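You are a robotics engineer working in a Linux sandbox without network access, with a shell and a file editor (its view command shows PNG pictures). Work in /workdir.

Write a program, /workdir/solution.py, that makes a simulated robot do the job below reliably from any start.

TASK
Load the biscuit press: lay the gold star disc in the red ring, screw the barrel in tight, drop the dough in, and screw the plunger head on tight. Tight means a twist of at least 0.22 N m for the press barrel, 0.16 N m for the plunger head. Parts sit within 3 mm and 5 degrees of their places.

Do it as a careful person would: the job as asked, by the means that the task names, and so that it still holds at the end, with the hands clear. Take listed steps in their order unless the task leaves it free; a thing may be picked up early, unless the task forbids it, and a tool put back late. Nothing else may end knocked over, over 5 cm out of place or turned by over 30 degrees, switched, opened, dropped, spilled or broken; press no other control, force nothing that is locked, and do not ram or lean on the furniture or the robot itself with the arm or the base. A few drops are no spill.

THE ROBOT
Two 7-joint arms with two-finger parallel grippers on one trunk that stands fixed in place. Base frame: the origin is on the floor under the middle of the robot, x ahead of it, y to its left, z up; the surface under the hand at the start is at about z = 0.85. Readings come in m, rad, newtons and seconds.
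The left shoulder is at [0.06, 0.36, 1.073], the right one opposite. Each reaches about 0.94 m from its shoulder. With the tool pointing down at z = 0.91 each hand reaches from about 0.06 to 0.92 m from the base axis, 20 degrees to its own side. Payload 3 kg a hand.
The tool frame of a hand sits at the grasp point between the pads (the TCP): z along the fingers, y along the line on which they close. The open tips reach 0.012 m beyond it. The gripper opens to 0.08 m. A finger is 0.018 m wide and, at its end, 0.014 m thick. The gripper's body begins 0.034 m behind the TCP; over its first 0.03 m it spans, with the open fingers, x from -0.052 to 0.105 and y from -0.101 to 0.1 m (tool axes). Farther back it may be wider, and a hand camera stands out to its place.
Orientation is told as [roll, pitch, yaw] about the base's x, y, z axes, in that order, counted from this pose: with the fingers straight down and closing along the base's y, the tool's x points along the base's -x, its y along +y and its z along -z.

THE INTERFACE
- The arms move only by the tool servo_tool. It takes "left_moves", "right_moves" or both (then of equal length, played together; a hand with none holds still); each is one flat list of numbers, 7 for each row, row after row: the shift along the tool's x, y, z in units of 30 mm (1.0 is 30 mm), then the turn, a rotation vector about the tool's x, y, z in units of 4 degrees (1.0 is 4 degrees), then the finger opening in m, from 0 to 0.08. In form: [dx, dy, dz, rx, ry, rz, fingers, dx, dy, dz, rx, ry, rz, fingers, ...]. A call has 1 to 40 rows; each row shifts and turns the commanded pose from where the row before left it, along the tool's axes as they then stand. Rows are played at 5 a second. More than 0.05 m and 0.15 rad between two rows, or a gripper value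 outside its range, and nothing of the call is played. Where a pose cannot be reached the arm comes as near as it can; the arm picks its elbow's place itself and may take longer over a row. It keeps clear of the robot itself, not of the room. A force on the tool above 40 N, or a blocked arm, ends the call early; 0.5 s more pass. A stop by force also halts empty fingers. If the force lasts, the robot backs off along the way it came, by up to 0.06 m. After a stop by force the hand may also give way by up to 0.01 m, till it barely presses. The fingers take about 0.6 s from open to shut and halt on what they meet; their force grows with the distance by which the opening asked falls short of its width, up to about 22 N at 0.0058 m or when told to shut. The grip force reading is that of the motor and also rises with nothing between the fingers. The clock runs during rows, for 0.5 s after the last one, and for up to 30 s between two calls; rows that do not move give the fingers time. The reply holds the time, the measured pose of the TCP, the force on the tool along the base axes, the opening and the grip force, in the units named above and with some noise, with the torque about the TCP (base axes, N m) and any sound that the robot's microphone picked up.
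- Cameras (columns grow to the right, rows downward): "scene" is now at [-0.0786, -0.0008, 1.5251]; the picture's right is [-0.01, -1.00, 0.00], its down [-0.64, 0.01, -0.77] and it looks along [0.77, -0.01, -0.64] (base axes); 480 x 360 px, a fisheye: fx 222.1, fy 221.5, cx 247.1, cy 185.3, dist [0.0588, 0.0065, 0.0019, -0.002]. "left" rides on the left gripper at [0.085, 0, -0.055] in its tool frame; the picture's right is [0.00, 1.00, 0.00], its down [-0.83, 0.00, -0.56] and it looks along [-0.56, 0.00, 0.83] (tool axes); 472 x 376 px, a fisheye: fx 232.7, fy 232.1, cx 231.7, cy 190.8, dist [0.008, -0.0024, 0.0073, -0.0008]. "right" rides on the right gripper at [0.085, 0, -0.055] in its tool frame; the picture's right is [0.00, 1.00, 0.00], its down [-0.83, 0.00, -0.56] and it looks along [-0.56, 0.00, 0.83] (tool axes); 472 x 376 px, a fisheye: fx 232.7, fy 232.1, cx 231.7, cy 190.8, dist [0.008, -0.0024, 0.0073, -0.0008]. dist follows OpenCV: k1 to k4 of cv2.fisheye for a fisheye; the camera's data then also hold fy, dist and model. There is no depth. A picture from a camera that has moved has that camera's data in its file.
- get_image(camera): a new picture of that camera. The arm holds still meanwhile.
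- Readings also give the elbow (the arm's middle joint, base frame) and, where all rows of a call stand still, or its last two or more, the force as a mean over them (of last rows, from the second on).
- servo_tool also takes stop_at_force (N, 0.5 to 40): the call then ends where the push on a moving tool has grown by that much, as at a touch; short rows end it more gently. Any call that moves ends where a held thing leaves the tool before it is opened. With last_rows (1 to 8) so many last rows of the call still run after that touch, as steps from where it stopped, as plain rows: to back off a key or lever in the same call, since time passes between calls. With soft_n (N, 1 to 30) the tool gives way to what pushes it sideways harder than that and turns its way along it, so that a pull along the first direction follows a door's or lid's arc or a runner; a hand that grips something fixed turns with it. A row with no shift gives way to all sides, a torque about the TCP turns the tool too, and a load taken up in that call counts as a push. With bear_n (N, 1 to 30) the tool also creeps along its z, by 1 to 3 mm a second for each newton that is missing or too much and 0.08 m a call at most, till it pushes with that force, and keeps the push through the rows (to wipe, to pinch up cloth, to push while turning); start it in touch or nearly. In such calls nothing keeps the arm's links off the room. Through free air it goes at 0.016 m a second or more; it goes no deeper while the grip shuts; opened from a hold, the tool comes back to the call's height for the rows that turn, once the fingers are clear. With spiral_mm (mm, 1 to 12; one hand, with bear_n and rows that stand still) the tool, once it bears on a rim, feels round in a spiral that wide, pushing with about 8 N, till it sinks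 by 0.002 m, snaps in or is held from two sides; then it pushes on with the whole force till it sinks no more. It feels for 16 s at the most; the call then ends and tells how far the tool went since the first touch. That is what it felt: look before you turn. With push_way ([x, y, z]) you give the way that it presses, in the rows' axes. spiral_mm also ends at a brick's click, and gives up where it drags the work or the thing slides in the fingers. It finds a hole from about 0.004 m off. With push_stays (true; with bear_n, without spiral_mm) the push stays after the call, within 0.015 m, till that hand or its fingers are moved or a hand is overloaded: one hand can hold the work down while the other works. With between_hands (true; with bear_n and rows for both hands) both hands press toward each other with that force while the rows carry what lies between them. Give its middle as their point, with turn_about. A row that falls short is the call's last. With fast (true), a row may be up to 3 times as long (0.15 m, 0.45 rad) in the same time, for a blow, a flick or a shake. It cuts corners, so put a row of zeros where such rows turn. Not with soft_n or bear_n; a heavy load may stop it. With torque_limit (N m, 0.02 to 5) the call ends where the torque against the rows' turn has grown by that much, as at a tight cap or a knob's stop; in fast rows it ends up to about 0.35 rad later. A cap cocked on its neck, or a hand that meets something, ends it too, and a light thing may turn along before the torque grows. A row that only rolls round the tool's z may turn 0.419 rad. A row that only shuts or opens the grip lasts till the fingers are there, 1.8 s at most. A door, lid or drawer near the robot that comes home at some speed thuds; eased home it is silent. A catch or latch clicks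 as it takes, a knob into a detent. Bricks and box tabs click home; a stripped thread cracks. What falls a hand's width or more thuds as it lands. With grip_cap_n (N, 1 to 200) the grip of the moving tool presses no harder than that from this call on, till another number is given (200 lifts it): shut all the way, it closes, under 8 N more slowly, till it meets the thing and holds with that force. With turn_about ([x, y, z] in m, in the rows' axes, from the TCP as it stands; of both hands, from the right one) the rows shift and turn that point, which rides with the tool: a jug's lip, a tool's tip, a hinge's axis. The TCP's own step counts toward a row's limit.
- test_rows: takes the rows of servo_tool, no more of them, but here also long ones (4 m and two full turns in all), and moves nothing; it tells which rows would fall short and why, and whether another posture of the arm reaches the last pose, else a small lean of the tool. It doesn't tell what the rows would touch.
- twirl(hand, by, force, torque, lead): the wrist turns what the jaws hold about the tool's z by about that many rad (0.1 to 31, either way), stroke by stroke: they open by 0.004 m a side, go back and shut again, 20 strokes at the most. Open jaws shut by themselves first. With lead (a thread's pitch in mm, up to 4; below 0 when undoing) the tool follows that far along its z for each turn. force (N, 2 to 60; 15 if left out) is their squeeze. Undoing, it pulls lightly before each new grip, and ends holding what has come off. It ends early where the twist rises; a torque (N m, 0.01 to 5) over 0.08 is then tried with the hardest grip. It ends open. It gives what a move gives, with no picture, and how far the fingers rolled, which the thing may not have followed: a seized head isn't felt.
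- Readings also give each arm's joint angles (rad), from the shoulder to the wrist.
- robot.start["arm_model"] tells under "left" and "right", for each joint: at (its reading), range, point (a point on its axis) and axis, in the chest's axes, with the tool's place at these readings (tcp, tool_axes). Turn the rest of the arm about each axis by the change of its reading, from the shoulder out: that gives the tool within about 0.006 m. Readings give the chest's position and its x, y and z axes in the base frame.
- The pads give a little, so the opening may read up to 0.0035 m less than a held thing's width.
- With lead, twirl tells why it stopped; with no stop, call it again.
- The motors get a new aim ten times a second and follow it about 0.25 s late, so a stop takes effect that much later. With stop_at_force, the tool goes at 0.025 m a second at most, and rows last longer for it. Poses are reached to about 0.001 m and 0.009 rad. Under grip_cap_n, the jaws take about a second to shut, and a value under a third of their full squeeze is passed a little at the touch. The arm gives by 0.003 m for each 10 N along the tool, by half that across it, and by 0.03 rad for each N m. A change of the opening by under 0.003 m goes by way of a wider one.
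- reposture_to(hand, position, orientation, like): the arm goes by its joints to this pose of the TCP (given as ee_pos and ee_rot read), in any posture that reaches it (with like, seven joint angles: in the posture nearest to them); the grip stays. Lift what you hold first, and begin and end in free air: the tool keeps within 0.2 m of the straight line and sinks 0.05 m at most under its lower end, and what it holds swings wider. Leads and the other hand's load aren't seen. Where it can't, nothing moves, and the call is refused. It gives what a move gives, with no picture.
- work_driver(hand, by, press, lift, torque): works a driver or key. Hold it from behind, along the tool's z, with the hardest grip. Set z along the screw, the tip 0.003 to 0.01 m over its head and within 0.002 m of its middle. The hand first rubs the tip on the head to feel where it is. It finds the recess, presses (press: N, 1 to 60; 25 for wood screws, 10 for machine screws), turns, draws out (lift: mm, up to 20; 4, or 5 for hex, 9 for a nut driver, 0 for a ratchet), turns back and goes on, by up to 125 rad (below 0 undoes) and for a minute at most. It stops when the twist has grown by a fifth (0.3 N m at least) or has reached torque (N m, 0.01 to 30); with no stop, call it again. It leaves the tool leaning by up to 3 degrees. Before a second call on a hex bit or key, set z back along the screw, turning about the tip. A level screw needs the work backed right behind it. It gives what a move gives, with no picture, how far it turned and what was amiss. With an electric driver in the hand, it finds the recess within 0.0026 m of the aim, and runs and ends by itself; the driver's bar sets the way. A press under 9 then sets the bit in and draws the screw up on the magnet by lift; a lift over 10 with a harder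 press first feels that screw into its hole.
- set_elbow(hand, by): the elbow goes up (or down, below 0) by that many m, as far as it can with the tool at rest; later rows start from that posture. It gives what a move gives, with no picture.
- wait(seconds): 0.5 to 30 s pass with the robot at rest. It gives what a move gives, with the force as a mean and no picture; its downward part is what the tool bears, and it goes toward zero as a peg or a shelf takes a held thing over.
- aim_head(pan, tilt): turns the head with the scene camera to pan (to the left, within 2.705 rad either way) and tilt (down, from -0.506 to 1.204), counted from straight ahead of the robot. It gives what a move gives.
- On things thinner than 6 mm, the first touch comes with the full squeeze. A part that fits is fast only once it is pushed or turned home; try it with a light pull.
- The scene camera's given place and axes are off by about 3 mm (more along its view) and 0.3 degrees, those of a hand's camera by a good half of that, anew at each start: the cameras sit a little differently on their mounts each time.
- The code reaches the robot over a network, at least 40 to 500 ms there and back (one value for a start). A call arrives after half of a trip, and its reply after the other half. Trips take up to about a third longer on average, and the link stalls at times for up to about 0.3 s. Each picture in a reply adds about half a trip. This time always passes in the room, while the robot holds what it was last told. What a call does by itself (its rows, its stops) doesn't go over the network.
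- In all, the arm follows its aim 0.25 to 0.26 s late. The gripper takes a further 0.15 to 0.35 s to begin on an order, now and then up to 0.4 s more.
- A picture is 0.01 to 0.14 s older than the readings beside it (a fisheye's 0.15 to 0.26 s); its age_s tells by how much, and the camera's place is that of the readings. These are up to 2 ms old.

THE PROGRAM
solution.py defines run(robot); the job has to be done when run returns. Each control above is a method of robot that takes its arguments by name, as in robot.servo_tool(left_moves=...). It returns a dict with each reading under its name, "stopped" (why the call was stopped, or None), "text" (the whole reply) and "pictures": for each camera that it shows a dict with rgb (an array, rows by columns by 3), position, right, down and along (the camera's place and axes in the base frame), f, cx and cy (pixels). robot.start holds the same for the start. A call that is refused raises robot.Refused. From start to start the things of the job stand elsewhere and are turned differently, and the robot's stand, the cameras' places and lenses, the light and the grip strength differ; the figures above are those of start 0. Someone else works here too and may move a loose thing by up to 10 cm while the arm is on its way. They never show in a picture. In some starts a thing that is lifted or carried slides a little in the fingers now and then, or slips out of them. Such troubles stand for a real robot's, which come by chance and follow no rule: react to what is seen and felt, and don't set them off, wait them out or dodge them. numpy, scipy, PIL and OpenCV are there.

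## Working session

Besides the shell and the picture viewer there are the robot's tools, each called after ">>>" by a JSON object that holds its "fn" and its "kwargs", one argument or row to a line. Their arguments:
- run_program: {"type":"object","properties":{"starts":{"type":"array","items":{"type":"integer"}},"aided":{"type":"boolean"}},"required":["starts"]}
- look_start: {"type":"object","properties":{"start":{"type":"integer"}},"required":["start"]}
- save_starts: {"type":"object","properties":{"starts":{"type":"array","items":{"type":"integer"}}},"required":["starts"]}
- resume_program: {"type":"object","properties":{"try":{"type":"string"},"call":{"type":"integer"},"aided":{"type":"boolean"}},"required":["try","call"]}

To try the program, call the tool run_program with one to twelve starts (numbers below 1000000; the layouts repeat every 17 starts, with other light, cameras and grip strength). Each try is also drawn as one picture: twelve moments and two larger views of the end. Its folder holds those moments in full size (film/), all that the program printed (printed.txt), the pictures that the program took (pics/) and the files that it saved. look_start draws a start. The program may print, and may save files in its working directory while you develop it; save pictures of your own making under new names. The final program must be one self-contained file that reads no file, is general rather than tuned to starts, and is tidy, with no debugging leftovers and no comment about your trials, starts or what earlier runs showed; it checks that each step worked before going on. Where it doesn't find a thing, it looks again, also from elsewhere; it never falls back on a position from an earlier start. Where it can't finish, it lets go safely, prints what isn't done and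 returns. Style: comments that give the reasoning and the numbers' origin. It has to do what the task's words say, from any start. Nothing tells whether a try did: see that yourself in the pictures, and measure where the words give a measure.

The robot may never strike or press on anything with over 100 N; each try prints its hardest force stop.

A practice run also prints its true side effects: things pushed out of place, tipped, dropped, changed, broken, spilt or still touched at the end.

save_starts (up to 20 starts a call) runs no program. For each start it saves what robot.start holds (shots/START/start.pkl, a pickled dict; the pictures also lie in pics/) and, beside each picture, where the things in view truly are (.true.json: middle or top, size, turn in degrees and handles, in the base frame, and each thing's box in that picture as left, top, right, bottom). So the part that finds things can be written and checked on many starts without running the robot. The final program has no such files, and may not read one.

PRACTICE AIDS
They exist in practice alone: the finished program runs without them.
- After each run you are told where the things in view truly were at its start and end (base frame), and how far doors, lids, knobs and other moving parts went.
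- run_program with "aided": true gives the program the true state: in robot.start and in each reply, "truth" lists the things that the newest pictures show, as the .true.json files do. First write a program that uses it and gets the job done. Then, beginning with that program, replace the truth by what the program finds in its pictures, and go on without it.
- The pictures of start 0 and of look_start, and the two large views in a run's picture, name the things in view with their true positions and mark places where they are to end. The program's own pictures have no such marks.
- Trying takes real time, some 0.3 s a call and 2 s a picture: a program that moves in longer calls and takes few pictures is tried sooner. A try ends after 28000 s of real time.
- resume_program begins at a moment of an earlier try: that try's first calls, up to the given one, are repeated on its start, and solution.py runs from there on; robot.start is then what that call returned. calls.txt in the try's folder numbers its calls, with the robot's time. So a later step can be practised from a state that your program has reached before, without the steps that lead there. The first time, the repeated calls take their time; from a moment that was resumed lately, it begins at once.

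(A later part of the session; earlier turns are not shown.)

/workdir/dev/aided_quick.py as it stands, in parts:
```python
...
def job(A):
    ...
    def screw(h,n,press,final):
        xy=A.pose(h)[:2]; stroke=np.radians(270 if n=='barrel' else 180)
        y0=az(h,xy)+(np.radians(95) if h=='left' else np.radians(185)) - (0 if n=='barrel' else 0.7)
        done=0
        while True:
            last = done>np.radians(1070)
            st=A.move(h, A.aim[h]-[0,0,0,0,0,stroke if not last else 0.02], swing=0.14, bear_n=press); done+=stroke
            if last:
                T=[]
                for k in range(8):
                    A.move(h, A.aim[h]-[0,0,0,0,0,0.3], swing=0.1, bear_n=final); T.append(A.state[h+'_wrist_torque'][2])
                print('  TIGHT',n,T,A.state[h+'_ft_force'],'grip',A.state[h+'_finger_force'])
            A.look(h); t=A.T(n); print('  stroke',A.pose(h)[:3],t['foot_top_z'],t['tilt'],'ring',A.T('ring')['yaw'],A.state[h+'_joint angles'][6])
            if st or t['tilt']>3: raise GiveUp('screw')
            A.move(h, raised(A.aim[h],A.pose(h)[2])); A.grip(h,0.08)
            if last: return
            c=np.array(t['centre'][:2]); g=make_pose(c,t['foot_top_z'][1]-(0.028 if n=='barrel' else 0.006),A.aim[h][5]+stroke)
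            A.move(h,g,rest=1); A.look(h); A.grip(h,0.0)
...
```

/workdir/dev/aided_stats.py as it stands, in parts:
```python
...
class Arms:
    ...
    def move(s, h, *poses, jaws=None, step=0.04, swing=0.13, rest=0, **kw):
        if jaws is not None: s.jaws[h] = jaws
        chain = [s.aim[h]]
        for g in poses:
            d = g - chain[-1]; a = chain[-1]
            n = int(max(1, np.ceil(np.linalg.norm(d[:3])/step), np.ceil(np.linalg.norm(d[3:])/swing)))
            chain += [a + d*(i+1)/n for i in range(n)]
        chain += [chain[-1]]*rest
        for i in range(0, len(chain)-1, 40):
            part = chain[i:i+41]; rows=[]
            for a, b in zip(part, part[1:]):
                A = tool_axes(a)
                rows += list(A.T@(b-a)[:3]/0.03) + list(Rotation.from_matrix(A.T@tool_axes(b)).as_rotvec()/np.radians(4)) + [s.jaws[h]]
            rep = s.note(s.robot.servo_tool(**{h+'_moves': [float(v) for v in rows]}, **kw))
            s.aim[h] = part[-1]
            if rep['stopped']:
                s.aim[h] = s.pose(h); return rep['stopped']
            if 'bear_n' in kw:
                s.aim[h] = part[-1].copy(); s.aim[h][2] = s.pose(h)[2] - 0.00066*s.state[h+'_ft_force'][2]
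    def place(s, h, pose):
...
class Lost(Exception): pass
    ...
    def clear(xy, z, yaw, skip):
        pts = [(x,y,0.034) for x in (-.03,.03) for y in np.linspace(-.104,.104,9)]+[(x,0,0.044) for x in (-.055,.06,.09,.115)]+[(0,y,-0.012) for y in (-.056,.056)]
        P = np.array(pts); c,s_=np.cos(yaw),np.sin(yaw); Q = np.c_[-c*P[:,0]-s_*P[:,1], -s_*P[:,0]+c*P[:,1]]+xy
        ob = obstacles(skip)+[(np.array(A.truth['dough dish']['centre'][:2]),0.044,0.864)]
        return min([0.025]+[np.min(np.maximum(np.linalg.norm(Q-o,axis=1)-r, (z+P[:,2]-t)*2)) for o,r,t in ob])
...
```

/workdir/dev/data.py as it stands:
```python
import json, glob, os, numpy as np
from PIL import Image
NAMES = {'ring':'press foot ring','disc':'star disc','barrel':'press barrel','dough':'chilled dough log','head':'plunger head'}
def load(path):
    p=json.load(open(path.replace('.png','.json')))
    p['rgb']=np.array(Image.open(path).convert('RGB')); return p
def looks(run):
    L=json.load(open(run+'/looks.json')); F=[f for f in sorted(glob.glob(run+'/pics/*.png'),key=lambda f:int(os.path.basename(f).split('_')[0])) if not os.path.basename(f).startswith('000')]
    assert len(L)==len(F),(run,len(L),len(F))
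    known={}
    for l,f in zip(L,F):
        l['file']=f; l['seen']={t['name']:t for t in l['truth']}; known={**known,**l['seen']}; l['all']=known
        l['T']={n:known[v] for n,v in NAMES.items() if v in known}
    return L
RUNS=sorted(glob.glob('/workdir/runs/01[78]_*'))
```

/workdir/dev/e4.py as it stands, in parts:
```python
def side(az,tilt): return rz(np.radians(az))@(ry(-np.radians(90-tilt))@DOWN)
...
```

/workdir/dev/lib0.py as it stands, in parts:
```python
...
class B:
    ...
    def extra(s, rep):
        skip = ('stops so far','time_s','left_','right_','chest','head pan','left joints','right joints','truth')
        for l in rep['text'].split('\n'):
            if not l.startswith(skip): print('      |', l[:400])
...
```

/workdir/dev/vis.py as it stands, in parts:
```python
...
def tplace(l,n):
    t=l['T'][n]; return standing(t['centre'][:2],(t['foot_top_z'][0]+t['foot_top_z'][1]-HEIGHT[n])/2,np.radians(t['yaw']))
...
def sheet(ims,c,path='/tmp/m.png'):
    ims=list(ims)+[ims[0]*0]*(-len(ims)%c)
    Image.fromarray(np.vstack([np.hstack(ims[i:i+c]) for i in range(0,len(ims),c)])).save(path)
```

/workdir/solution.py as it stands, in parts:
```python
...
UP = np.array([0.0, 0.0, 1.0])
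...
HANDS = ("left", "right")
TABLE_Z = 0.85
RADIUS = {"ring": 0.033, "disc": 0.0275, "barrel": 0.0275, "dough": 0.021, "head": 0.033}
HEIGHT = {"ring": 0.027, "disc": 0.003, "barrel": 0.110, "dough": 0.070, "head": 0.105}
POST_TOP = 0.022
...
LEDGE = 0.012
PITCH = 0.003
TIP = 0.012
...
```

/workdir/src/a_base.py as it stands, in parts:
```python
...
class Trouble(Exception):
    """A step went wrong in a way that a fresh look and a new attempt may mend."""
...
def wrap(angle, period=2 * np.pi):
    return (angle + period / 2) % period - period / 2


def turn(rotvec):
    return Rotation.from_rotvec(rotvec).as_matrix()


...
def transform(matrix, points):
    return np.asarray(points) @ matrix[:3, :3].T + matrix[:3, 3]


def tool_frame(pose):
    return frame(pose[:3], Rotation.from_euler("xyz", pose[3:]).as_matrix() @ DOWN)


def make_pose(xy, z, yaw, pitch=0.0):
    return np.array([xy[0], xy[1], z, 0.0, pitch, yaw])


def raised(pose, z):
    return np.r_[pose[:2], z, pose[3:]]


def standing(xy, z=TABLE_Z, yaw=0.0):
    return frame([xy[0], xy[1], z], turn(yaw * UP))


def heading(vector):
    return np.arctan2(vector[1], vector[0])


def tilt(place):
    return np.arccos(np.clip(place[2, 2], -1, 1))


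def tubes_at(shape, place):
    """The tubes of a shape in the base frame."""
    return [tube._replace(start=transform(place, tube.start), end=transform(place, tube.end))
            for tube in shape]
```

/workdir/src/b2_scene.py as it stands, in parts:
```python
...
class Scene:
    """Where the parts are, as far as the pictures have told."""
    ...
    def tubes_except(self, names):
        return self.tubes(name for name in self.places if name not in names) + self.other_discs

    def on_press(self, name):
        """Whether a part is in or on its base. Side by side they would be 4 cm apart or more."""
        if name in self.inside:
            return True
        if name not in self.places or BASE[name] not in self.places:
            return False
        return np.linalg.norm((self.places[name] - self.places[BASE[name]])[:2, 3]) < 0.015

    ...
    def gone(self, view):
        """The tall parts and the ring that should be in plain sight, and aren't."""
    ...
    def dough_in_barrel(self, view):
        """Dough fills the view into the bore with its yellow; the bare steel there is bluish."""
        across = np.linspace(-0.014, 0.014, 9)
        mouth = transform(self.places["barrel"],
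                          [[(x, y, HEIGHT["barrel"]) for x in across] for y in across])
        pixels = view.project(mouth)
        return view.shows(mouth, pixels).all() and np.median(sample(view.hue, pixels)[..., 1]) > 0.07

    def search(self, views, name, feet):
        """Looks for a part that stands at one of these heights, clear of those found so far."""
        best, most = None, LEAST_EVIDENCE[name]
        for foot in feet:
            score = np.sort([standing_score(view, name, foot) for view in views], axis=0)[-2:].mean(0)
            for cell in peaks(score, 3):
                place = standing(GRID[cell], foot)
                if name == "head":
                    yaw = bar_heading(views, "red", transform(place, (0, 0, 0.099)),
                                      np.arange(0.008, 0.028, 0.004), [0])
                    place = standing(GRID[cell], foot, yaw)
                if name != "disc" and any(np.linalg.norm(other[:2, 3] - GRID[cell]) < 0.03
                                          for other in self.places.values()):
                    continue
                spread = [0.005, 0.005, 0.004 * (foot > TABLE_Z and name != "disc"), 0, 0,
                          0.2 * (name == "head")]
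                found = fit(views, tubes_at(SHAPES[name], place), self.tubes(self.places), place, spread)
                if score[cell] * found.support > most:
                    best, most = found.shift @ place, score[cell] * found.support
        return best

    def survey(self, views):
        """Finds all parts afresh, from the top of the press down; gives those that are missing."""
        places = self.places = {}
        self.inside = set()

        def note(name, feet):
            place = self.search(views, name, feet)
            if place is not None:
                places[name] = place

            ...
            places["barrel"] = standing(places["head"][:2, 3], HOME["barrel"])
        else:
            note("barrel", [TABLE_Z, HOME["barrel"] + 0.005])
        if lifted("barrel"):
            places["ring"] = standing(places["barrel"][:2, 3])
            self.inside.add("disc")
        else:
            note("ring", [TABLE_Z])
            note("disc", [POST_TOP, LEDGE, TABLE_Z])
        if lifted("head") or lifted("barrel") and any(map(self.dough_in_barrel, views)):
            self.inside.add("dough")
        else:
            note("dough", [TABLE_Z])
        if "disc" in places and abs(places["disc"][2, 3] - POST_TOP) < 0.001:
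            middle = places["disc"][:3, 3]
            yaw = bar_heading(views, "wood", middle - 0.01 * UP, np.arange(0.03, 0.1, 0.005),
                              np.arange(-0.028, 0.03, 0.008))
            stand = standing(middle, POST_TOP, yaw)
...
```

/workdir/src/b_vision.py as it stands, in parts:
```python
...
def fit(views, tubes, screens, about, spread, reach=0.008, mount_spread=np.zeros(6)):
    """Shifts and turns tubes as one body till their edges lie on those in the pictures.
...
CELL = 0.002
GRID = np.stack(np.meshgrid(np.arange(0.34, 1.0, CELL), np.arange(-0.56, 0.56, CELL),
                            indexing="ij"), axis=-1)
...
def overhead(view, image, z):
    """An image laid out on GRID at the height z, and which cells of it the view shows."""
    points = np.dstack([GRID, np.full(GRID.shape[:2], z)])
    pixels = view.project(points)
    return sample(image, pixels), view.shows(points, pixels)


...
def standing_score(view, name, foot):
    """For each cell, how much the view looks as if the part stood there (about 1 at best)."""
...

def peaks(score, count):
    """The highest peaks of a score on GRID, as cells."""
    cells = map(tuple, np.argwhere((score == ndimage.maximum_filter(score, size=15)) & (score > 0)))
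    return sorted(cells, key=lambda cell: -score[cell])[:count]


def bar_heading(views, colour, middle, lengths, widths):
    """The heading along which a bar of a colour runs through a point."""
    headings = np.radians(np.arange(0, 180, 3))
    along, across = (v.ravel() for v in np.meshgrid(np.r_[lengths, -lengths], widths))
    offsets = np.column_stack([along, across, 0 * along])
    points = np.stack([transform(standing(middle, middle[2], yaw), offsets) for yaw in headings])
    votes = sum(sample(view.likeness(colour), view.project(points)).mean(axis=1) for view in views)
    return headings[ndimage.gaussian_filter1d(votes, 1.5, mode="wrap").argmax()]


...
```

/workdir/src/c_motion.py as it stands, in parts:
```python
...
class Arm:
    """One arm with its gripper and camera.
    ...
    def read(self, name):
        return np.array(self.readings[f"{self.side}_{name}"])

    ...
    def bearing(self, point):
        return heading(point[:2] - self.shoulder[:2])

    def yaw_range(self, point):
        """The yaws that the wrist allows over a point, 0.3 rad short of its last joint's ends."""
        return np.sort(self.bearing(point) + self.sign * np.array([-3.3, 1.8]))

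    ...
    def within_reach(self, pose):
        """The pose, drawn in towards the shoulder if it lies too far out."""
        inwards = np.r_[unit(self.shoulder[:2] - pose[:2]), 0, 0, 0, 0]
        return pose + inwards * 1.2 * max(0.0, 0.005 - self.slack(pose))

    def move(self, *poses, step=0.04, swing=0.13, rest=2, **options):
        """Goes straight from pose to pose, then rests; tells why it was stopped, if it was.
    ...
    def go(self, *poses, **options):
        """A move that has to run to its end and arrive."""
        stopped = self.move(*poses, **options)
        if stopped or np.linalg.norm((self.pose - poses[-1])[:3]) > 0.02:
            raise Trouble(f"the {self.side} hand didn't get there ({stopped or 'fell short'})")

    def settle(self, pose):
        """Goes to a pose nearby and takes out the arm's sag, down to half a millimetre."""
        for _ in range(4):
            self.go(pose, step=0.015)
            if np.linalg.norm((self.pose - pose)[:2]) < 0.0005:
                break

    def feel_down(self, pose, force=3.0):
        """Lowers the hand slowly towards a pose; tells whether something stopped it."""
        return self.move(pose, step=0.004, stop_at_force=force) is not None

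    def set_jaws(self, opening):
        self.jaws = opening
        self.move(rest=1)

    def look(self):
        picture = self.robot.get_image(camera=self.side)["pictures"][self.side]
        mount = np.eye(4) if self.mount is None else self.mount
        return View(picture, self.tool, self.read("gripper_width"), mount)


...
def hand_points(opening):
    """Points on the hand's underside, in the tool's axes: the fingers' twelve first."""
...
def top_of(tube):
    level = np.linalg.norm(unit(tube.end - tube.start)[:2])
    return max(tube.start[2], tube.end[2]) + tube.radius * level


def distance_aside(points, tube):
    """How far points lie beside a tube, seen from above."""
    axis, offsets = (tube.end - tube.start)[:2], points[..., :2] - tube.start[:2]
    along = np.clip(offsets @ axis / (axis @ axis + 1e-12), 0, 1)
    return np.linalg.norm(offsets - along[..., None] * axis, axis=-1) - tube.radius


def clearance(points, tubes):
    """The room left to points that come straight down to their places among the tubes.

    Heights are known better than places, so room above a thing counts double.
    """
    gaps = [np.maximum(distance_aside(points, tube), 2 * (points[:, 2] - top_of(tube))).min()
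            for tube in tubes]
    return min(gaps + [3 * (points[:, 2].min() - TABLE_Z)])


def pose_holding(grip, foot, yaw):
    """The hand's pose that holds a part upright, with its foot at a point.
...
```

```bash
cd /workdir && python - <<'E'
s=open('src/b2_scene.py').read()
a=s.index('    def search(self'); b=s.index('    def survey(self')
s=s[:a]+'''    def search(self, views, name, feet):
        """Looks for a part that stands at one of these heights, clear of those found so far.

        A part scores 0.75 or more in its two best views, and other things up to 0.6. Its edges
        have to bear it out.
        """
        best, most = None, 0.2
        for foot in feet:
            score = np.sort([standing_score(view, name, foot) for view in views], axis=0)[-2:].mean(0)
            for cell in peaks(score, 0.6):
                xy, yaw = GRID[cell], 0.0
                if name != "disc" and any(np.linalg.norm(other[:2, 3] - xy) < 0.03
                                          for other in self.places.values()):
                    continue
                if name == "head":
                    yaw = bar_heading(views, "red", np.r_[xy, foot + 0.099],
                                      np.arange(0.008, 0.028, 0.004), [0])
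                place = standing(xy, foot, yaw)
                spread = [0.005, 0.005, 0.004 * (name in HOME and foot > TABLE_Z), 0, 0,
                          0.2 * (name == "head")]
                found = fit(views, tubes_at(SHAPES[name], place), self.tubes(self.places), place, spread)
                if score[cell] * found.support > most:
                    best, most = found.shift @ place, score[cell] * found.support
        return best

'''+s[b:]
s=s[:s.index('\n\nLEAST_EVIDENCE')]
s=s.replace('''            note("disc", [POST_TOP, LEDGE, TABLE_Z])
''','''            note("disc", [POST_TOP, TABLE_Z])
            if self.on_press("disc"):
                places["disc"][2, 3] = LEDGE
''')
open('src/b2_scene.py','w').write(s)
s=open('src/b_vision.py').read()
a=s.index('def peaks('); b=s.index('def bar_heading')
s=s[:a]+'''def peaks(score, least):
    """The cells of GRID at which a score has a peak above least, the highest first."""
    cells = np.argwhere((score == ndimage.maximum_filter(score, size=15)) & (score > least))
    return sorted(map(tuple, cells), key=lambda cell: -score[cell])[:4]


'''+s[b:]
open('src/b_vision.py','w').write(s)
E
cat > src/d_job.py <<'E'


# ---------------------------------------------------------------------------------------------
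# Choosing grasps

TRAVEL_Z = 1.03     # the fingertips pass 3 cm over a barrel that stands in the ring

# How far below a part's top the TCP takes it, and what the jaws then read. The ring and the disc
# are held by the fingers' ends, which have to stay above the table and the disc stand.
DEPTH = {"ring": -0.002, "disc": -0.0015, "barrel": 0.022, "dough": 0.016, "head": 0.006}
WIDTH = {"ring": 0.065, "disc": 0.0535, "barrel": 0.055, "dough": 0.041, "head": 0.013}


def jaw_heading(name, place):
    """The heading across which the jaws have to close, or None for a round, upright part."""
    if name == "head":
        return heading(place[:, 0])
    return heading(place[:, 2]) if tilt(place) > 0.12 else None


def aimed(name, place, pose, depth=None):
    """The pose, moved and turned onto the part. A leaning hand keeps its palm off the part's rim."""
    lean = np.hypot(*pose[3:5])
    if depth is None:
        depth = min(DEPTH[name], (PALM - 0.006 - RADIUS[name] * np.sin(lean)) / np.cos(lean))
    pose = np.r_[transform(place, (0, 0, HEIGHT[name] - depth)), pose[3:]]
    across = jaw_heading(name, place)
    if across is not None:
        pose[5] += wrap(across - pose[5], np.pi)
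    return pose


def best_pose(arm, poses, opening, tubes, high):
    """Of poses to come down to from the height high, the safest one, and its mark.

    The mark is the room round the hand in m, of which 2 cm are plenty; it falls below 0 where the
    hand doesn't fit or the arm doesn't reach.
    """
    def mark(pose):
        low, top = arm.yaw_range(pose)
        if not low <= pose[5] <= top:
            return -1.0
        points = transform(tool_frame(pose), hand_points(opening))
        slack = min(arm.slack(pose), arm.slack(raised(pose, max(high, pose[2]))))
        return (min(clearance(points, tubes), 0.02, 0.01 + 2 * slack)
                - 0.1 * max(0.0, CLUTTER_TOP - points[12:, 2].min())
                - 0.0005 * abs(pose[5] - arm.bearing(pose)))
    return max(((mark(pose), pose) for pose in poses), key=lambda pair: pair[0])


def yaws_at(arm, point):
    return np.arange(*arm.yaw_range(point), np.radians(10))


def plan_delivery(arm, name, grip, foot, tubes):
    """The best pose in which to set a held part down with its foot at a point, and its mark."""
    poses = [pose_holding(grip, foot, yaw) for yaw in yaws_at(arm, foot)]
    return best_pose(arm, poses, OPEN, tubes, poses[0][2] + 0.025)


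def plan_grasp(arms, scene, name, foot):
    """The hand and the grasp that serve best both to take a part and to deliver it.

    The hand leans only where that gains it room or reach. It may roll round the head's handle.
    """
    place, options = scene.places[name], []
    others = scene.tubes_except([name])
    leans = [(0, 0), (0, 0.25), (0, -0.25), (0, 0.5)] + [(0.3, 0), (-0.3, 0)] * (name == "head")
    for arm in arms:
        for lean in leans:
            poses = [aimed(name, place, np.r_[0, 0, 0, lean, yaw]) for yaw in yaws_at(arm, place[:, 3])]
            high = max(TRAVEL_Z, poses[0][2] + foot[2] - place[2, 3] + 0.025)
            taking, pose = best_pose(arm, poses, OPEN, others, high)
            grip = np.linalg.inv(tool_frame(pose)) @ place
            giving, _ = plan_delivery(arm, name, grip, foot, scene.tubes_except([name, *scene.press()]))
            mark = min(taking, giving)
            options.append((mark - 0.016 * np.hypot(*lean) + 0.02 * arm.slack(pose), mark, arm, pose))
    _, mark, arm, pose = max(options, key=lambda option: option[0])
    if mark < 0:
        raise Trouble(f"no hand can get at the {name} and deliver it")
    return arm, pose


def passing_height(start, goal, points, tubes):
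    """The lowest height of the TCP at which points of the tool pass 2 cm over all on the way."""
    path = np.stack([transform(tool_frame(raised(pose, 0)), points)
                     for pose in np.linspace(start, goal, 40)]).reshape(-1, 3)
    z = CLUTTER_TOP + 0.01 - path[:, 2].min()
    for tube in tubes:
        near = path[distance_aside(path, tube) < 0.025]
        z = max(z, top_of(tube) + 0.02 - near[:, 2].min(initial=1.0))
    return z


def work_spot(arms, scene):
    """Where the press is to stand: where the ring is, if that will do, else in the best place.

    Both hands have to reach the handle of the finished press, which they do within 0.74 m of
    their shoulders. The ring needs bare table under it, and the open fingers need 0.07 m round
    it to turn in.
    """
    room = np.minimum(scene.free - 0.045, 0.02)
    for arm in arms:
        room = np.minimum(room, 0.74 - np.linalg.norm(GRID - arm.shoulder[:2], axis=-1))
    for tube in scene.tubes(set(scene.places) - {"ring", "disc"}):
        room = np.minimum(room, distance_aside(GRID, tube) - 0.07)
    away = np.linalg.norm(GRID - scene.places["ring"][:2, 3], axis=-1)
    if room.flat[away.argmin()] >= min(0.0, room.max() - 0.005):
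        return None
    return GRID.reshape(-1, 2)[(room - 0.02 * away).argmax()]


# ---------------------------------------------------------------------------------------------
# The job

# How each thread is worked. The table holds the ring with 0.0105 N m for each newton that the
# hand bears down with, and then lets it slip. So the light press runs the thread in and cannot
# harm it, and the firm press sets the final twist, a third above the one that is asked for.
Thread = namedtuple("Thread", "depth light firm asked")
THREADS = {"barrel": Thread(0.029, 12, 28, 0.22), "head": Thread(0.006, 10, 22, 0.16)}

# Where a hand looks from, as x and y to its own side: first the two usual places, then others.
LOOKOUTS = [[(0.58, 0.09), (0.58, 0.27)], [(0.48, 0.16), (0.70, 0.20), (0.60, 0.42)]]


class Job:
    def __init__(self, robot):
        readings = dict(robot.start)
        self.arms = [Arm(robot, side, readings) for side in HANDS]
        self.scene = Scene()
        self.held = None        # the arm, the part's name and its place in the tool's frame
        self.done = []

    # Getting about

    def travel(self, arm, goal):
        """Takes an empty hand up, over everything, and to a pose in free air."""
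        start = arm.pose
        z = max(TRAVEL_Z, passing_height(start, goal, hand_points(OPEN), self.scene.tubes_except([])))
        arm.go(raised(start, max(z, start[2])), raised(goal, max(z, goal[2])), goal)

    def park(self, arm):
        if np.linalg.norm((arm.pose - arm.parking)[:3]) > 0.03:
            self.travel(arm, arm.parking)

    def make_way_for(self, arm):
        for other in self.arms:
            if other is not arm:
                self.park(other)

    # Looking

    def survey(self):
        views = []
        for lookouts in LOOKOUTS:
            for arm in self.arms:
                self.make_way_for(arm)
                for x, y in lookouts:
                    self.travel(arm, make_pose((x, arm.sign * y), 1.15, 0.0))
                    views.append(arm.look())
            missing = self.scene.survey(views)
            if not missing:
                return
        raise Trouble(f"the {' and the '.join(missing)} can't be found")

    def follow(self, view, names):
        if not self.scene.follow(view, names):
            raise Trouble(f"the {names[-1]} isn't where it was")

    def calibrate(self, arm):
        """Measures how the camera sits on the hand, by looking at the ring from three sides.

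        A wrong seat shifts the ring another way in each view, so the two can be told apart.
        """
        self.make_way_for(arm)
        scene, views = self.scene, []
        place = scene.places["ring"]
        for yaw in arm.bearing(place[:, 3]) + arm.sign * np.array([1.5, -0.6, -2.7]):
            self.travel(arm, arm.within_reach(make_pose(place[:2, 3], TRAVEL_Z, yaw)))
            views.append(arm.look())
        found = fit(views, scene.tubes(["ring"]), scene.tubes_except(["ring"]), place,
                    [0.01, 0.01, 0, 0, 0, 0], mount_spread=[0.002, 0.002, 0.003, 0.003, 0.003, 0.003])
        if found.support < 0.75:
            raise Trouble("the ring isn't where it was")
        arm.mount = found.mount
        scene.places["ring"] = found.shift @ place

    def look_at_held(self):
        """Makes sure that the part is still held and finds out how; gives the view."""
        arm, name, grip = self.held
        if arm.read("gripper_width") < WIDTH[name] - 0.006:
            raise Trouble(f"the {name} has slipped out")
        view, tool = arm.look(), arm.tool
        tubes, others = tubes_at(SHAPES[name], tool @ grip), self.scene.tubes_except([name])
        # The pads fix it across the jaws. Its depth in them is known better from the table's
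        # height than from a picture, unless it has slid.
        for slide in (0.005, 0.0):
            found = fit([view], tubes, others, tool, [0.004, 0.001, slide, 0.03, 0.05, 0.03 * (name == "head")])
            if abs((found.shift @ tool @ grip - tool @ grip)[2, 3]) > 0.002:
                break
        if found.support < 0.45:
            raise Trouble(f"the {name} doesn't sit in the hand as it did")
        self.scene.places[name] = found.shift @ tool @ grip
        self.held = arm, name, np.linalg.inv(tool) @ self.scene.places[name]
        return view

    # Taking and setting down

    def approach(self, arm, name, pose, depth=None):
        """Brings the open fingers round a part, with a look from above, from near and from there."""
        places = self.scene.places
        self.make_way_for(arm)
        near = transform(places[name], (0, 0, HEIGHT[name]))[2] + TIP + 0.018
        if near < TRAVEL_Z - 0.02:
            self.travel(arm, raised(pose, TRAVEL_Z))
            self.follow(arm.look(), [name])
            arm.go(raised(aimed(name, places[name], pose, depth), near))
        else:
            self.travel(arm, raised(pose, near))
        self.follow(arm.look(), [name])
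        pose = aimed(name, places[name], pose, depth)
        arm.settle(raised(pose, near))
        if arm.feel_down(pose, force=5.0):
            raise Trouble(f"the fingers met something on their way down to the {name}")

    def close_on(self, arm, name, depth=None):
        """A last look, a last correction, and the jaws shut."""
        self.follow(arm.look(), [name])
        arm.settle(aimed(name, self.scene.places[name], arm.pose, depth))
        arm.set_jaws(0.0)
        if abs(arm.read("gripper_width") - WIDTH[name]) > 0.005:
            raise Trouble(f"the jaws didn't close on the {name} as they should")

    def pick(self, name, foot):
        """Takes a part that is to go with its foot to a point."""
        arm, pose = plan_grasp(self.arms, self.scene, name, foot)
        if arm.mount is None:
            self.calibrate(arm)
        self.approach(arm, name, pose)
        self.close_on(arm, name)
        self.origin = self.scene.places[name][:3, 3]
        self.held = arm, name, np.linalg.inv(arm.tool) @ self.scene.places[name]
        return arm

    def carry(self, foot):
        """Carries the held part, as low as is safe, till its foot is above a point."""
        arm, name, grip = self.held
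        scene = self.scene
        mark, goal = plan_delivery(arm, name, grip, foot, scene.tubes_except([name, *scene.press()]))
        if mark < 0:
            raise Trouble(f"there is no room to set the {name} down")
        rim = [(RADIUS[name] * np.cos(a), RADIUS[name] * np.sin(a), 0) for a in np.arange(0, 6.2, 0.5)]
        points = np.vstack([hand_points(WIDTH[name]), transform(grip, rim)])
        start = arm.pose
        z = max(passing_height(start, goal, points, scene.tubes_except([name])), goal[2] + 0.02)
        arm.go(raised(start, max(z, start[2])), raised(goal, z), step=0.025, swing=0.1)

    def let_go(self, opening=OPEN):
        """Opens the jaws and lifts the hand off what it held."""
        arm, name, grip = self.held
        self.scene.places[name] = arm.tool @ grip
        self.held = None
        arm.set_jaws(opening)
        arm.go(raised(arm.pose, arm.pose[2] + 0.05))
        arm.jaws = OPEN

    def set_down(self, foot):
        """Stands the held part down at a point."""
        self.carry(foot)
        arm, name, grip = self.held
        arm.go(pose_holding(grip, foot + 0.015 * UP, arm.pose[5]), step=0.025)
        arm.feel_down(pose_holding(grip, foot - 0.015 * UP, arm.pose[5]))
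        self.let_go()

    def seat(self, name, grip=None):
        """Where a part's foot is when the hand lets go of it on the press.

        A thread rests on its first turn. The disc and the dough have to drop the last bit: they
        go down till the fingertips meet the rim.
        """
        rim = transform(self.scene.places[BASE[name]], (0, 0, HEIGHT[BASE[name]]))
        if name in THREADS:
            return rim - LEAD_IN * UP
        if grip is None:
            return rim + (TIP + DEPTH[name] - HEIGHT[name]) * UP
        tips = transform(np.linalg.inv(grip), hand_points(WIDTH[name])[:12])
        return rim - tips[:, 2].min() * UP

    def put_on(self, name):
        """Fetches a part and puts it in or on the press."""
        scene = self.scene
        press = scene.press()
        rim_z = scene.places[BASE[name]][2, 3] + HEIGHT[BASE[name]]
        arm = self.pick(name, self.seat(name))
        self.carry(self.seat(name, self.held[2]))
        self.follow(self.look_at_held(), press)
        # A thread takes a part that is up to 2 mm off. If it stays on the rim, it is tried again
        # a little to each side.
        for offset in 0.0013 * np.array([(0, 0), (1, 0), (-1, 0), (0, 1), (0, -1)]):
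            for look in (True, False):
                seat = self.seat(name, self.held[2]) + np.r_[offset, 0]
                hover = np.r_[seat[:2], max(seat[2], rim_z) + 0.005]
                arm.settle(pose_holding(self.held[2], hover, arm.pose[5]))
                if look:
                    self.follow(self.look_at_held(), press)
            arm.feel_down(pose_holding(self.held[2], seat - 0.008 * UP, arm.pose[5]))
            if (arm.tool @ self.held[2])[2, 3] < seat[2] + (0.0015 if name in THREADS else 0.004):
                break
        else:
            raise Trouble(f"the {name} doesn't go into the {BASE[name]}")
        # The disc is let go with the least opening, so that the fingers still guide its fall.
        self.let_go(OPEN if name in THREADS else WIDTH[name] + 0.013)
        return arm

    # The steps

    def set_up_ring(self):
        spot = work_spot(self.arms, self.scene)
        if spot is not None:
            arm = self.pick("ring", np.r_[spot, TABLE_Z])
            self.set_down(np.r_[spot, TABLE_Z])
            self.scene.places["ring"] = standing(self.scene.places["ring"][:2, 3])
            self.follow(arm.look(), ["ring"])
        for arm in self.arms:
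            if arm.mount is None:
                self.calibrate(arm)

    def lay_disc(self):
        scene = self.scene
        arm = self.put_on("disc")
        scene.places["disc"] = standing(scene.places["ring"][:2, 3], LEDGE)
        self.follow(arm.look(), ["disc"])
        if abs(scene.places["disc"][2, 3] - LEDGE) > 0.003 or tilt(scene.places["disc"]) > 0.07:
            raise Trouble("the disc doesn't lie flat in the ring")
        del scene.places["disc"]
        scene.inside.add("disc")

    def drop_dough(self):
        scene = self.scene
        arm = self.put_on("dough")
        del scene.places["dough"]
        arm.go(raised(arm.pose, arm.pose[2] + 0.04))
        view = arm.look()
        self.follow(view, scene.press())
        if not scene.dough_in_barrel(view):
            raise Trouble("the dough isn't in the barrel")
        scene.inside.add("dough")

    def screw_on(self, name):
        """Puts a threaded part on, runs it in stroke by stroke, and tightens it."""
        scene, thread = self.scene, THREADS[name]
        arm = None if scene.on_press(name) else self.put_on(name)
        top = make_pose(scene.places[name][:2, 3], scene.places[name][2, 3] + HEIGHT[name] + 0.03, 0.0)
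        if arm is None or arm.slack(top) < 0:
            arm = max(self.arms, key=lambda other: other.slack(top))

        def wound_up():
            """The grasp from which the wrist can turn farthest clockwise."""
            high = arm.yaw_range(top)[1]
            return aimed(name, scene.places[name], raised(top, 0) + [0, 0, 0, 0, 0, high - np.pi / 2 * (name == "head")], thread.depth)

        self.approach(arm, name, wound_up(), thread.depth)
        gaps = []
        for _ in range(12):
            self.close_on(arm, name, thread.depth)
            gaps.append(scene.places[name][2, 3] - HOME[name])
            start, end = arm.pose, arm.yaw_range(top)[0]
            tight = False
            if gaps[-1] > 0.002:
                self.twist(arm, start[5] - end, thread.light)
            else:
                tight = self.tighten(arm, name, start[5] - end)
            turned = start[5] - arm.pose[5]
            arm.move(rest=4, bear_n=1)
            arm.set_jaws(OPEN)
            sunk = min(max(gaps[-1], 0), PITCH * turned / (2 * np.pi))
            scene.places[name] = standing(arm.pose[:2], scene.places[name][2, 3] - sunk,
                                          heading(scene.places[name][:, 0]) - turned)
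            scene.places["ring"] = standing(arm.pose[:2])
            if name == "head":
                scene.places["barrel"] = standing(arm.pose[:2], HOME["barrel"])
            if tight:
                break
            arm.go(wound_up())
        else:
            raise Trouble(f"the {name} doesn't come tight")
        arm.go(raised(arm.pose, top[2]))
        self.follow(arm.look(), [name])
        if abs(scene.places[name][2, 3] - HOME[name]) > 0.0025 or tilt(scene.places[name]) > 0.07:
            raise Trouble(f"the {name} isn't home")
        scene.places[name] = standing(scene.places[name][:2, 3], HOME[name], heading(scene.places[name][:, 0]))

    @staticmethod
    def twist(arm, angle, press):
        """Turns the hand clockwise about its own axis while it bears down."""
        stopped = arm.move(arm.pose - [0, 0, 0, 0, 0, angle], swing=0.14, rest=0, bear_n=press)
        if stopped:
            raise Trouble(f"the turn was cut short ({stopped})")

    def tighten(self, arm, name, angle):
        """Turns on under the firm press till the twist is surely above the one asked for.

        One reading of it scatters by 0.04 N m, so five in a row are averaged.
        """
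        thread, twists = THREADS[name], []
        for _ in range(int(angle / 0.28)):
            self.twist(arm, 0.28, thread.firm)
            twists.append(arm.read("wrist_torque")[2])
            if len(twists) >= 5 and np.mean(twists[-5:]) > 1.15 * thread.asked:
                print(f"The {name} is tight at {np.mean(twists[-5:]):.2f} N m.")
                return True
        return False

    # Mending

    def back_off(self):
        """Gets both hands empty and clear. A part that is still held goes back where it stood."""
        if self.held and self.held[0].read("gripper_width") > WIDTH[self.held[1]] - 0.006:
            self.set_down(self.origin)
        self.held = None
        for arm in self.arms:
            if arm.read("ft_force")[2] > 4:
                arm.move(rest=4, bear_n=1)
            if arm.read("gripper_width") < OPEN - 0.005:
                arm.set_jaws(OPEN)

    def attempt(self, step, refused):
        for tries in range(6):
            try:
                if tries or not self.scene.places:
                    self.back_off()
                    self.survey()
                return step()
            except (Trouble, refused) as trouble:
                print(f"Looking again, because {trouble}.")
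        raise GiveUp


def run(robot):
    job = Job(robot)
    steps = [("find the parts and set the ring up", job.set_up_ring),
             ("lay the star disc in the ring", job.lay_disc),
             ("screw the barrel in tight", lambda: job.screw_on("barrel")),
             ("drop the dough in", job.drop_dough),
             ("screw the plunger head on tight", lambda: job.screw_on("head"))]
    try:
        while steps:
            job.attempt(steps[0][1], robot.Refused)
            print("Done:", steps.pop(0)[0])
    except GiveUp:
        print("Not done:", "; ".join(words for words, _ in steps))
    job.back_off()
    for arm in job.arms:
        job.park(arm)
E
cat > dev/t_plan.py <<'E'
from vis import *
import time,pickle
class R: pass
st=pickle.load(open('../shots/0/start.pkl','rb')); arms=[Arm(None,h,st) for h in HANDS]
ims=[];S=[]
for r in RUNS:
    L=looks(r); V=[view(l) for l in L[:4]]; P={n:tplace(L[3],n) for n in NAMES}; t0=time.time()
    sc=Scene(); miss=sc.survey(V); t1=time.time()-t0
    err=max(np.linalg.norm((sc.places[n]-P[n])[:3,3]) for n in sc.places)
    S.append(pickle.dumps((sc.places,sc.other_discs and [tuple(t) for t in sc.other_discs],sc.free)))
    im=(np.clip(np.median([overhead(v,v.rgb,TABLE_Z)[0] for v in V],0)/2,0,1)*255).astype(np.uint8).copy()
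    im[sc.free==0,2]=255
    spot=work_spot(arms,sc); out=[]
    def pl(n,foot):
        try:
            a,p=plan_grasp(arms,sc,n,foot); out.append('%s %s lean%s'%(n,a.side[0],p[3:5] if p[3:5].any() else ''))
        except Trouble as e: out.append(n+' FAIL')
    if spot is not None: pl('ring',np.r_[spot,.85]); sc.places['ring']=standing(spot)
    xy=sc.places['ring'][:2,3]; c=tuple(int(v) for v in ((xy-GRID[0,0])/CELL)[::-1]); cv2.circle(im,c,16,(0,255,0) if spot is None else (255,255,0),1)
    pl('disc',np.r_[xy,.8845]); del sc.places['disc']
    pl('barrel',np.r_[xy,.874]); sc.places['barrel']=standing(xy,.865)
    pl('dough',np.r_[xy,.933]); del sc.places['dough']
    pl('head',np.r_[xy,.972])
    print(r[-2:],miss,'err %.1f'%(err*1000),'%.0fs %.0fs'%(t1,time.time()-t0-t1),spot,' | '.join(out))
    ims.append(im[::-1,::-1][40:-10,90:-90])
pickle.dump(S,open('scenes.pkl','wb'))
sheet(ims,4)
E
sed -i 's/    return min(gaps + \[3 \* (points\[:, 2\].min() - TABLE_Z)\])/    return min(gaps + [2 * (points[12:, 2].min() - TABLE_Z)])/' src/c_motion.py
cd dev && python t_plan.py
```

```text
t3 [] err 1.8 12s 3s None disc l lean | barrel r lean | dough r lean | head l lean[ 0.   -0.25]
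t4 [] err 3.5 9s 4s [0.54 0.04] ring r lean[ 0.   -0.25] | disc l lean[ 0.   -0.25] | barrel l lean | dough r lean[ 0.   -0.25] | head r lean
t5 [] err 3.1 10s 2s None disc l lean | barrel r lean | dough l lean | head r lean
t6 [] err 2.1 9s 2s None disc l lean | barrel r lean | dough r lean | head r lean
t7 [] err 4.2 7s 2s [ 0.64 -0.09] ring r lean[ 0.   -0.25] | disc l lean | barrel l lean | dough l lean[0.  0.5] | head r lean[ 0.   -0.25]
t8 [] err 1.3 12s 6s [ 0.6  -0.13] ring r lean | disc l lean | barrel l lean | dough l lean | head r lean
10 [] err 1.8 13s 4s None disc l lean | barrel r lean | dough l lean | head r lean
11 [] err 2.3 12s 4s [ 0.54 -0.2 ] ring r lean | disc l lean | barrel l lean | dough l lean | head r lean
12 [] err 1.5 12s 3s None disc l lean | barrel r lean | dough l lean | head r lean
13 [] err 6.3 12s 4s [ 0.55 -0.16] ring r lean | disc l lean | barrel l lean | dough r lean | head l lean
14 [] err 4.0 11s 7s [0.58 0.16] ring r lean | disc l lean | barrel l lean | dough r lean[ 0.   -0.25] | head r lean
15 [] err 1.9 14s 4s [0.6  0.13] ring l lean[ 0.   -0.25] | disc l lean | barrel l lean | dough r lean | head r lean
16 [] err 3.9 14s 4s [ 0.59 -0.15] ring l lean | disc l lean | barrel l lean | dough l lean | head r lean[0.3 0. ]
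19 [] err 2.2 14s 6s None disc l lean | barrel r lean | dough r lean | head r lean[ 0.   -0.25]
t2 [] err 2.6 15s 6s None disc l lean | barrel r lean | dough r lean | head r lean[ 0.   -0.25]
t9 [] err 3.2 12s 3s None disc l lean | barrel r lean | dough r lean | head r lean
```

View /tmp/m.png

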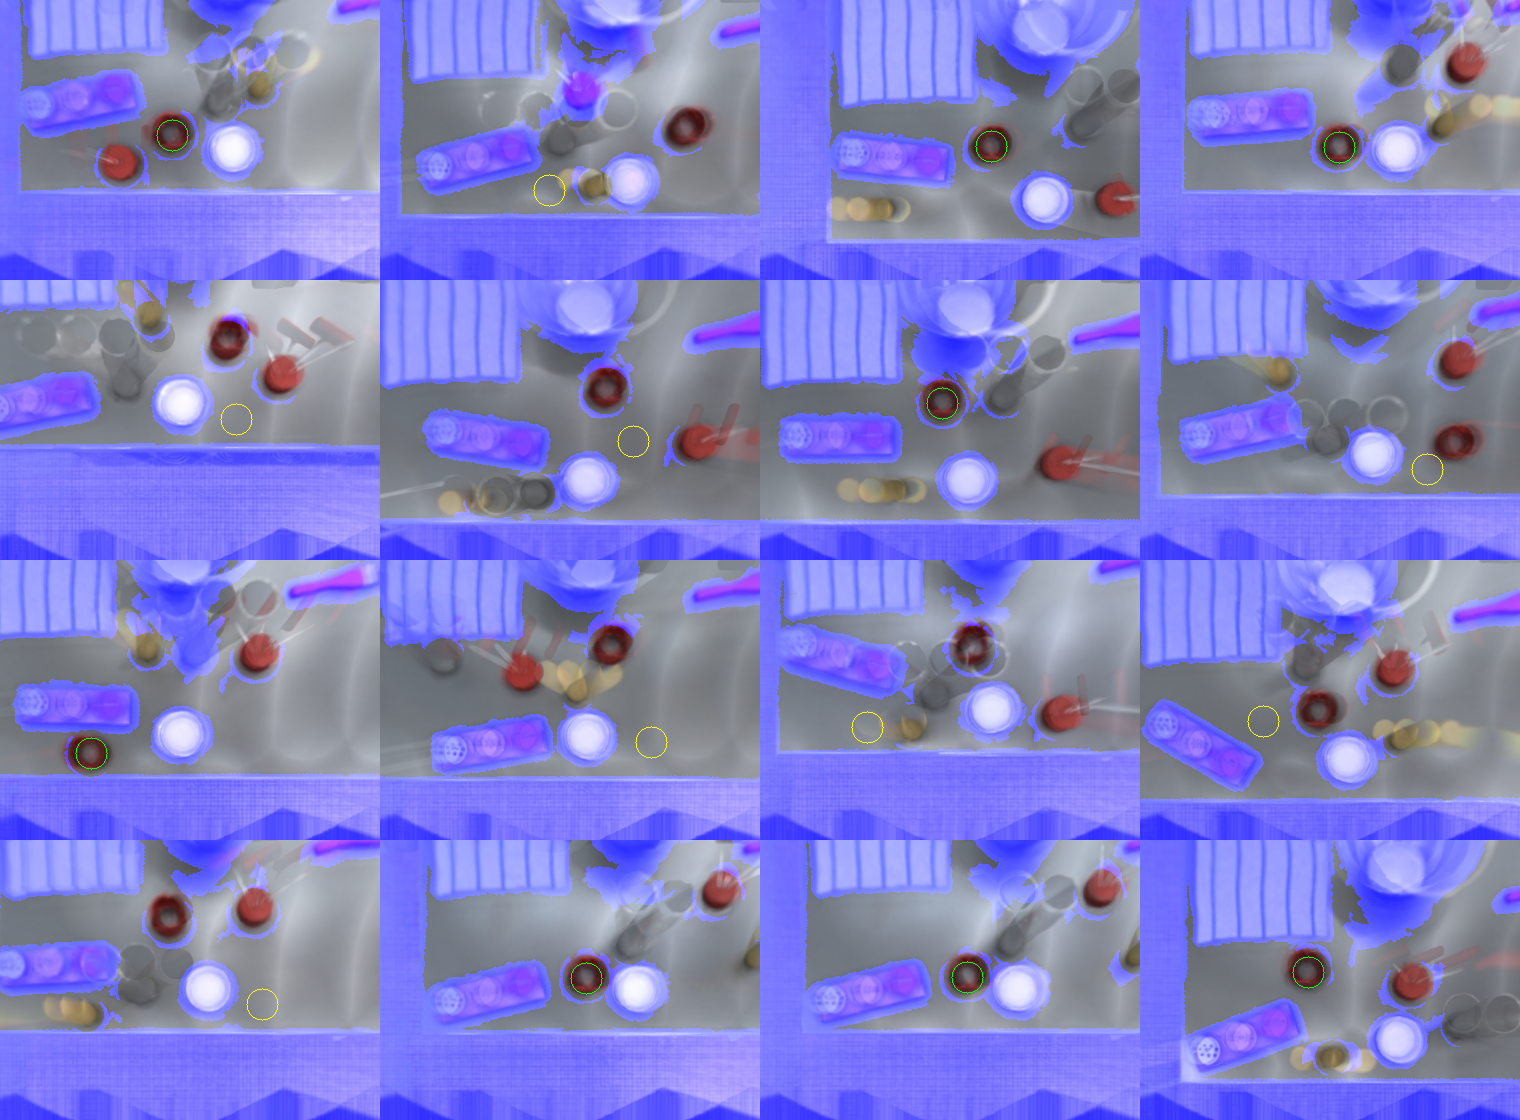

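```bash
cd /workdir && python - <<'E'
s=open('src/d_job.py').read()
s=s.replace('''        self.held = None        # the arm, the part's name and its place in the tool's frame
        self.done = []
''','''        self.held = None        # the arm, the part's name and its place in the tool's frame
        self.origin = None      # where that part's foot stood
        self.surveyed = False   # whether the whole table has been looked over during this step
''')
s=s.replace('''            if not missing:
                return
''','''            if not missing:
                self.surveyed = True
                return
''')
s=s.replace('''            self.travel(arm, raised(pose, TRAVEL_Z))
            self.follow(arm.look(), [name])
''','''            self.travel(arm, raised(pose, TRAVEL_Z))
            view = arm.look()
            for other in [] if self.surveyed else self.scene.gone(view):
                raise Trouble(f"the {other} isn't where it was")
            self.follow(view, [name])
''')
s=s.replace('''            if arm.mount is None:
                self.calibrate(arm)

    def lay_disc''','''            if arm.mount is None:
                self.calibrate(arm)
        self.survey()

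    def lay_disc''')
s=s.replace('''                return step()
            except''','''                step()
                self.surveyed = False
                return
            except''')
open('src/d_job.py','w').write(s)
E
cat > dev/wrap.py <<'E'


# ======== dev wrapper: logging only (never part of the final program) ========
import json as _json, time as _time, sys as _sys
_NAMES = {'ring':'press foot ring','disc':'star disc','barrel':'press barrel','dough':'chilled dough log','head':'plunger head'}
_LOG=open('log.txt','w'); _LOOKS=[]; _S={'truth':{},'t':0,'n':0,'fit':None}
np.set_printoptions(suppress=True, precision=4, linewidth=200)
def _log(*a): print('%3d %6.1f'%(_S['n'],_S['t']),*a,file=_LOG,flush=True)
_print=print
def print(*a,**k):
    _print(*a,**k)
    if 'file' not in k: _log('>>>',*a)
class _Proxy:
    def __init__(s,r): s.r=r; s.start=r.start; s.Refused=r.Refused; s.note(r.start)
    def note(s,rep):
        for t in rep.get('truth',[]): _S['truth'][t['name']]=t
        _S['t']=rep.get('time_s',_S['t'])
        skip = ('stops so far','time_s','left_','right_','chest','head pan','left joints','right joints','truth')
        for l in rep['text'].split('\n'):
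            if l.strip() and not l.startswith(skip) and 'as much as was asked' not in l and 'age_s' not in l and 'taken' not in l: _log('      |',l[:170])
        return rep
    def __getattr__(s,k):
        def f(**kw):
            _S['n']+=1
            return s.note(getattr(s.r,k)(**kw))
        return f
def _err(name,place):
    t=_S['truth'].get(_NAMES[name])
    if not t: return ''
    return 'err %s tilt %.1f/%s'%(np.round((transform(place,(0,0,HEIGHT[name]/2))-t['centre'])*1000,1),np.degrees(tilt(place)),t['tilt'])
_fit=fit
def fit(*a,**k):
    _S['fit']=f=_fit(*a,**k); return f
def _wrap(cls,name,after):
    old=getattr(cls,name)
    def new(self,*a,**k):
        r=None
        try:
            r=old(self,*a,**k); return r
        finally: after(self,r,*a,**k)
    setattr(cls,name,new)
def _sup(): f=_S['fit']; return 'sup %.2f sight %.2f'%(f.support,f.in_sight) if f else ''
_wrap(Arm,'look',lambda s,r:_LOOKS.append({'n':_S['n'],'cam':s.side,'t':_S['t'],'truth':list(_S['truth'].values()),'w':float(s.read('gripper_width')),'pose':s.pose.tolist(),'mount':None if s.mount is None else s.mount.tolist(),'tag':_sys._getframe(2).f_code.co_name}))
_wrap(Scene,'follow',lambda s,r,v,names,**k:_log('follow',_sys._getframe(3).f_code.co_name,'+'.join(names),r,_sup(),_err(names[-1],s.places[names[-1]])))
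_wrap(Scene,'survey',lambda s,r,v:_log('survey',r,s.inside,'; '.join('%s %s %s'%(n,np.round(p[:3,3],3),_err(n,p)) for n,p in s.places.items())))
_wrap(Job,'calibrate',lambda s,r,a:_log('calibrate',a.side,_sup(),_err('ring',s.scene.places['ring']),'' if a.mount is None else np.round(a.mount[:3,3]*1000,1)))
_wrap(Job,'look_at_held',lambda s,r:_log('held',s.held[1],_sup(),_err(s.held[1],s.scene.places[s.held[1]]),'foot in tool',np.round(s.held[2][:3,3]*1000,1)))
_wrap(Job,'pick',lambda s,r,n,f:r and _log('PICKED',n,r.side,r.pose,'w',r.read('gripper_width'),'F',r.read('finger_force')))
_wrap(Arm,'feel_down',lambda s,r,*a,**k:_log('feel_down',r,s.pose[:3],'foot',None if not _S['job'].held else (s.tool@_S['job'].held[2])[:3,3]))
_wrap(Job,'__init__',lambda s,r,robot:_S.update(job=s))
_tw=Job.twist
def _twist(arm,angle,press):
    try: _tw(arm,angle,press)
    finally: _log('twist %.2f %d'%(angle,press),arm.pose[:3],'q7',arm.read('joint angles')[6],'F',arm.read('ft_force'),'T',arm.read('wrist_torque')[2])
Job.twist=staticmethod(_twist)
_run=run
def run(robot):
    try: _run(_Proxy(robot))
    finally:
        _json.dump(_LOOKS,open('looks.json','w')); _log('end, cpu',_time.process_time())
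E
cat > dev/build.sh <<'E'
#!/bin/bash
# build.sh            -> final;   build.sh wrap [extra.py ...] -> with dev snippets
cd /workdir; cat src/a_base.py src/b_vision.py src/b2_scene.py src/c_motion.py src/d_job.py > solution.py
for f in "$@"; do cat dev/$f.py >> solution.py; done
python -m py_compile solution.py && rm -rf __pycache__ && wc -l solution.py
E
chmod +x dev/build.sh; dev/build.sh wrap
```

```text
1247 solution.py
```

>>> {"fn": "run_program", "kwargs": {
  "starts": [0],
  "aided": true
}}

```text
start 0: the program ran to its end; ended at 677 s after 359 calls; force stops 2, the hardest at 40 N; side effects: none; picture: runs/019_start0/film.png
truly, at the start (base frame, m): press foot ring middle [0.621, 0.069, 0.863], turned -72.0 degrees; star disc middle [0.644, 0.274, 0.873], turned -89.0 degrees; chilled dough log middle [0.717, -0.154, 0.885], turned -179.0 degrees; press barrel middle [0.559, -0.193, 0.905], turned -160.0 degrees; plunger head middle [0.746, -0.034, 0.902], turned 75.0 degrees; ribbon disc middle [0.645, 0.202, 0.873], turned -89.0 degrees; disc stand middle [0.644, 0.274, 0.861], turned -89.0 degrees; flower disc middle [0.643, 0.346, 0.873], turned -89.0 degrees; dough dish middle [0.568, -0.035, 0.857], turned -90.0 degrees
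truly, at the end (base frame, m): press foot ring middle [0.621, 0.066, 0.863], turned 30.0 degrees; chilled dough log middle [0.618, 0.069, 0.9], turned 96.0 degrees; press barrel middle [0.621, 0.066, 0.92], turned -47.0 degrees; plunger head middle [0.621, 0.066, 1.016], turned -62.0 degrees; flower disc middle [0.643, 0.346, 0.873], turned -89.0 degrees; disc stand middle [0.644, 0.274, 0.861], turned -89.0 degrees; ribbon disc middle [0.645, 0.202, 0.873], turned -89.0 degrees
Done: find the parts and set the ring up
Done: lay the star disc in the ring
Looking again, because the barrel isn't where it was.
Looking again, because the turn was cut short (stopped in row 2 (left hand): the force on the tool passed its limit at 40 N (the readings are from after the stop); the commanded pose is now the measured one).
Looking again, because the turn was cut short (stopped in row 2 (left hand): the force on the tool passed its limit at 40 N (the readings are from after the stop); the commanded pose is now the measured one).
The barrel is tight at 0.25 N m.
Done: screw the barrel in tight
Looking again, because the dough isn't where it was.
Done: drop the dough in
The head is tight at 0.21 N m.
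Done: screw the plunger head on tight
```

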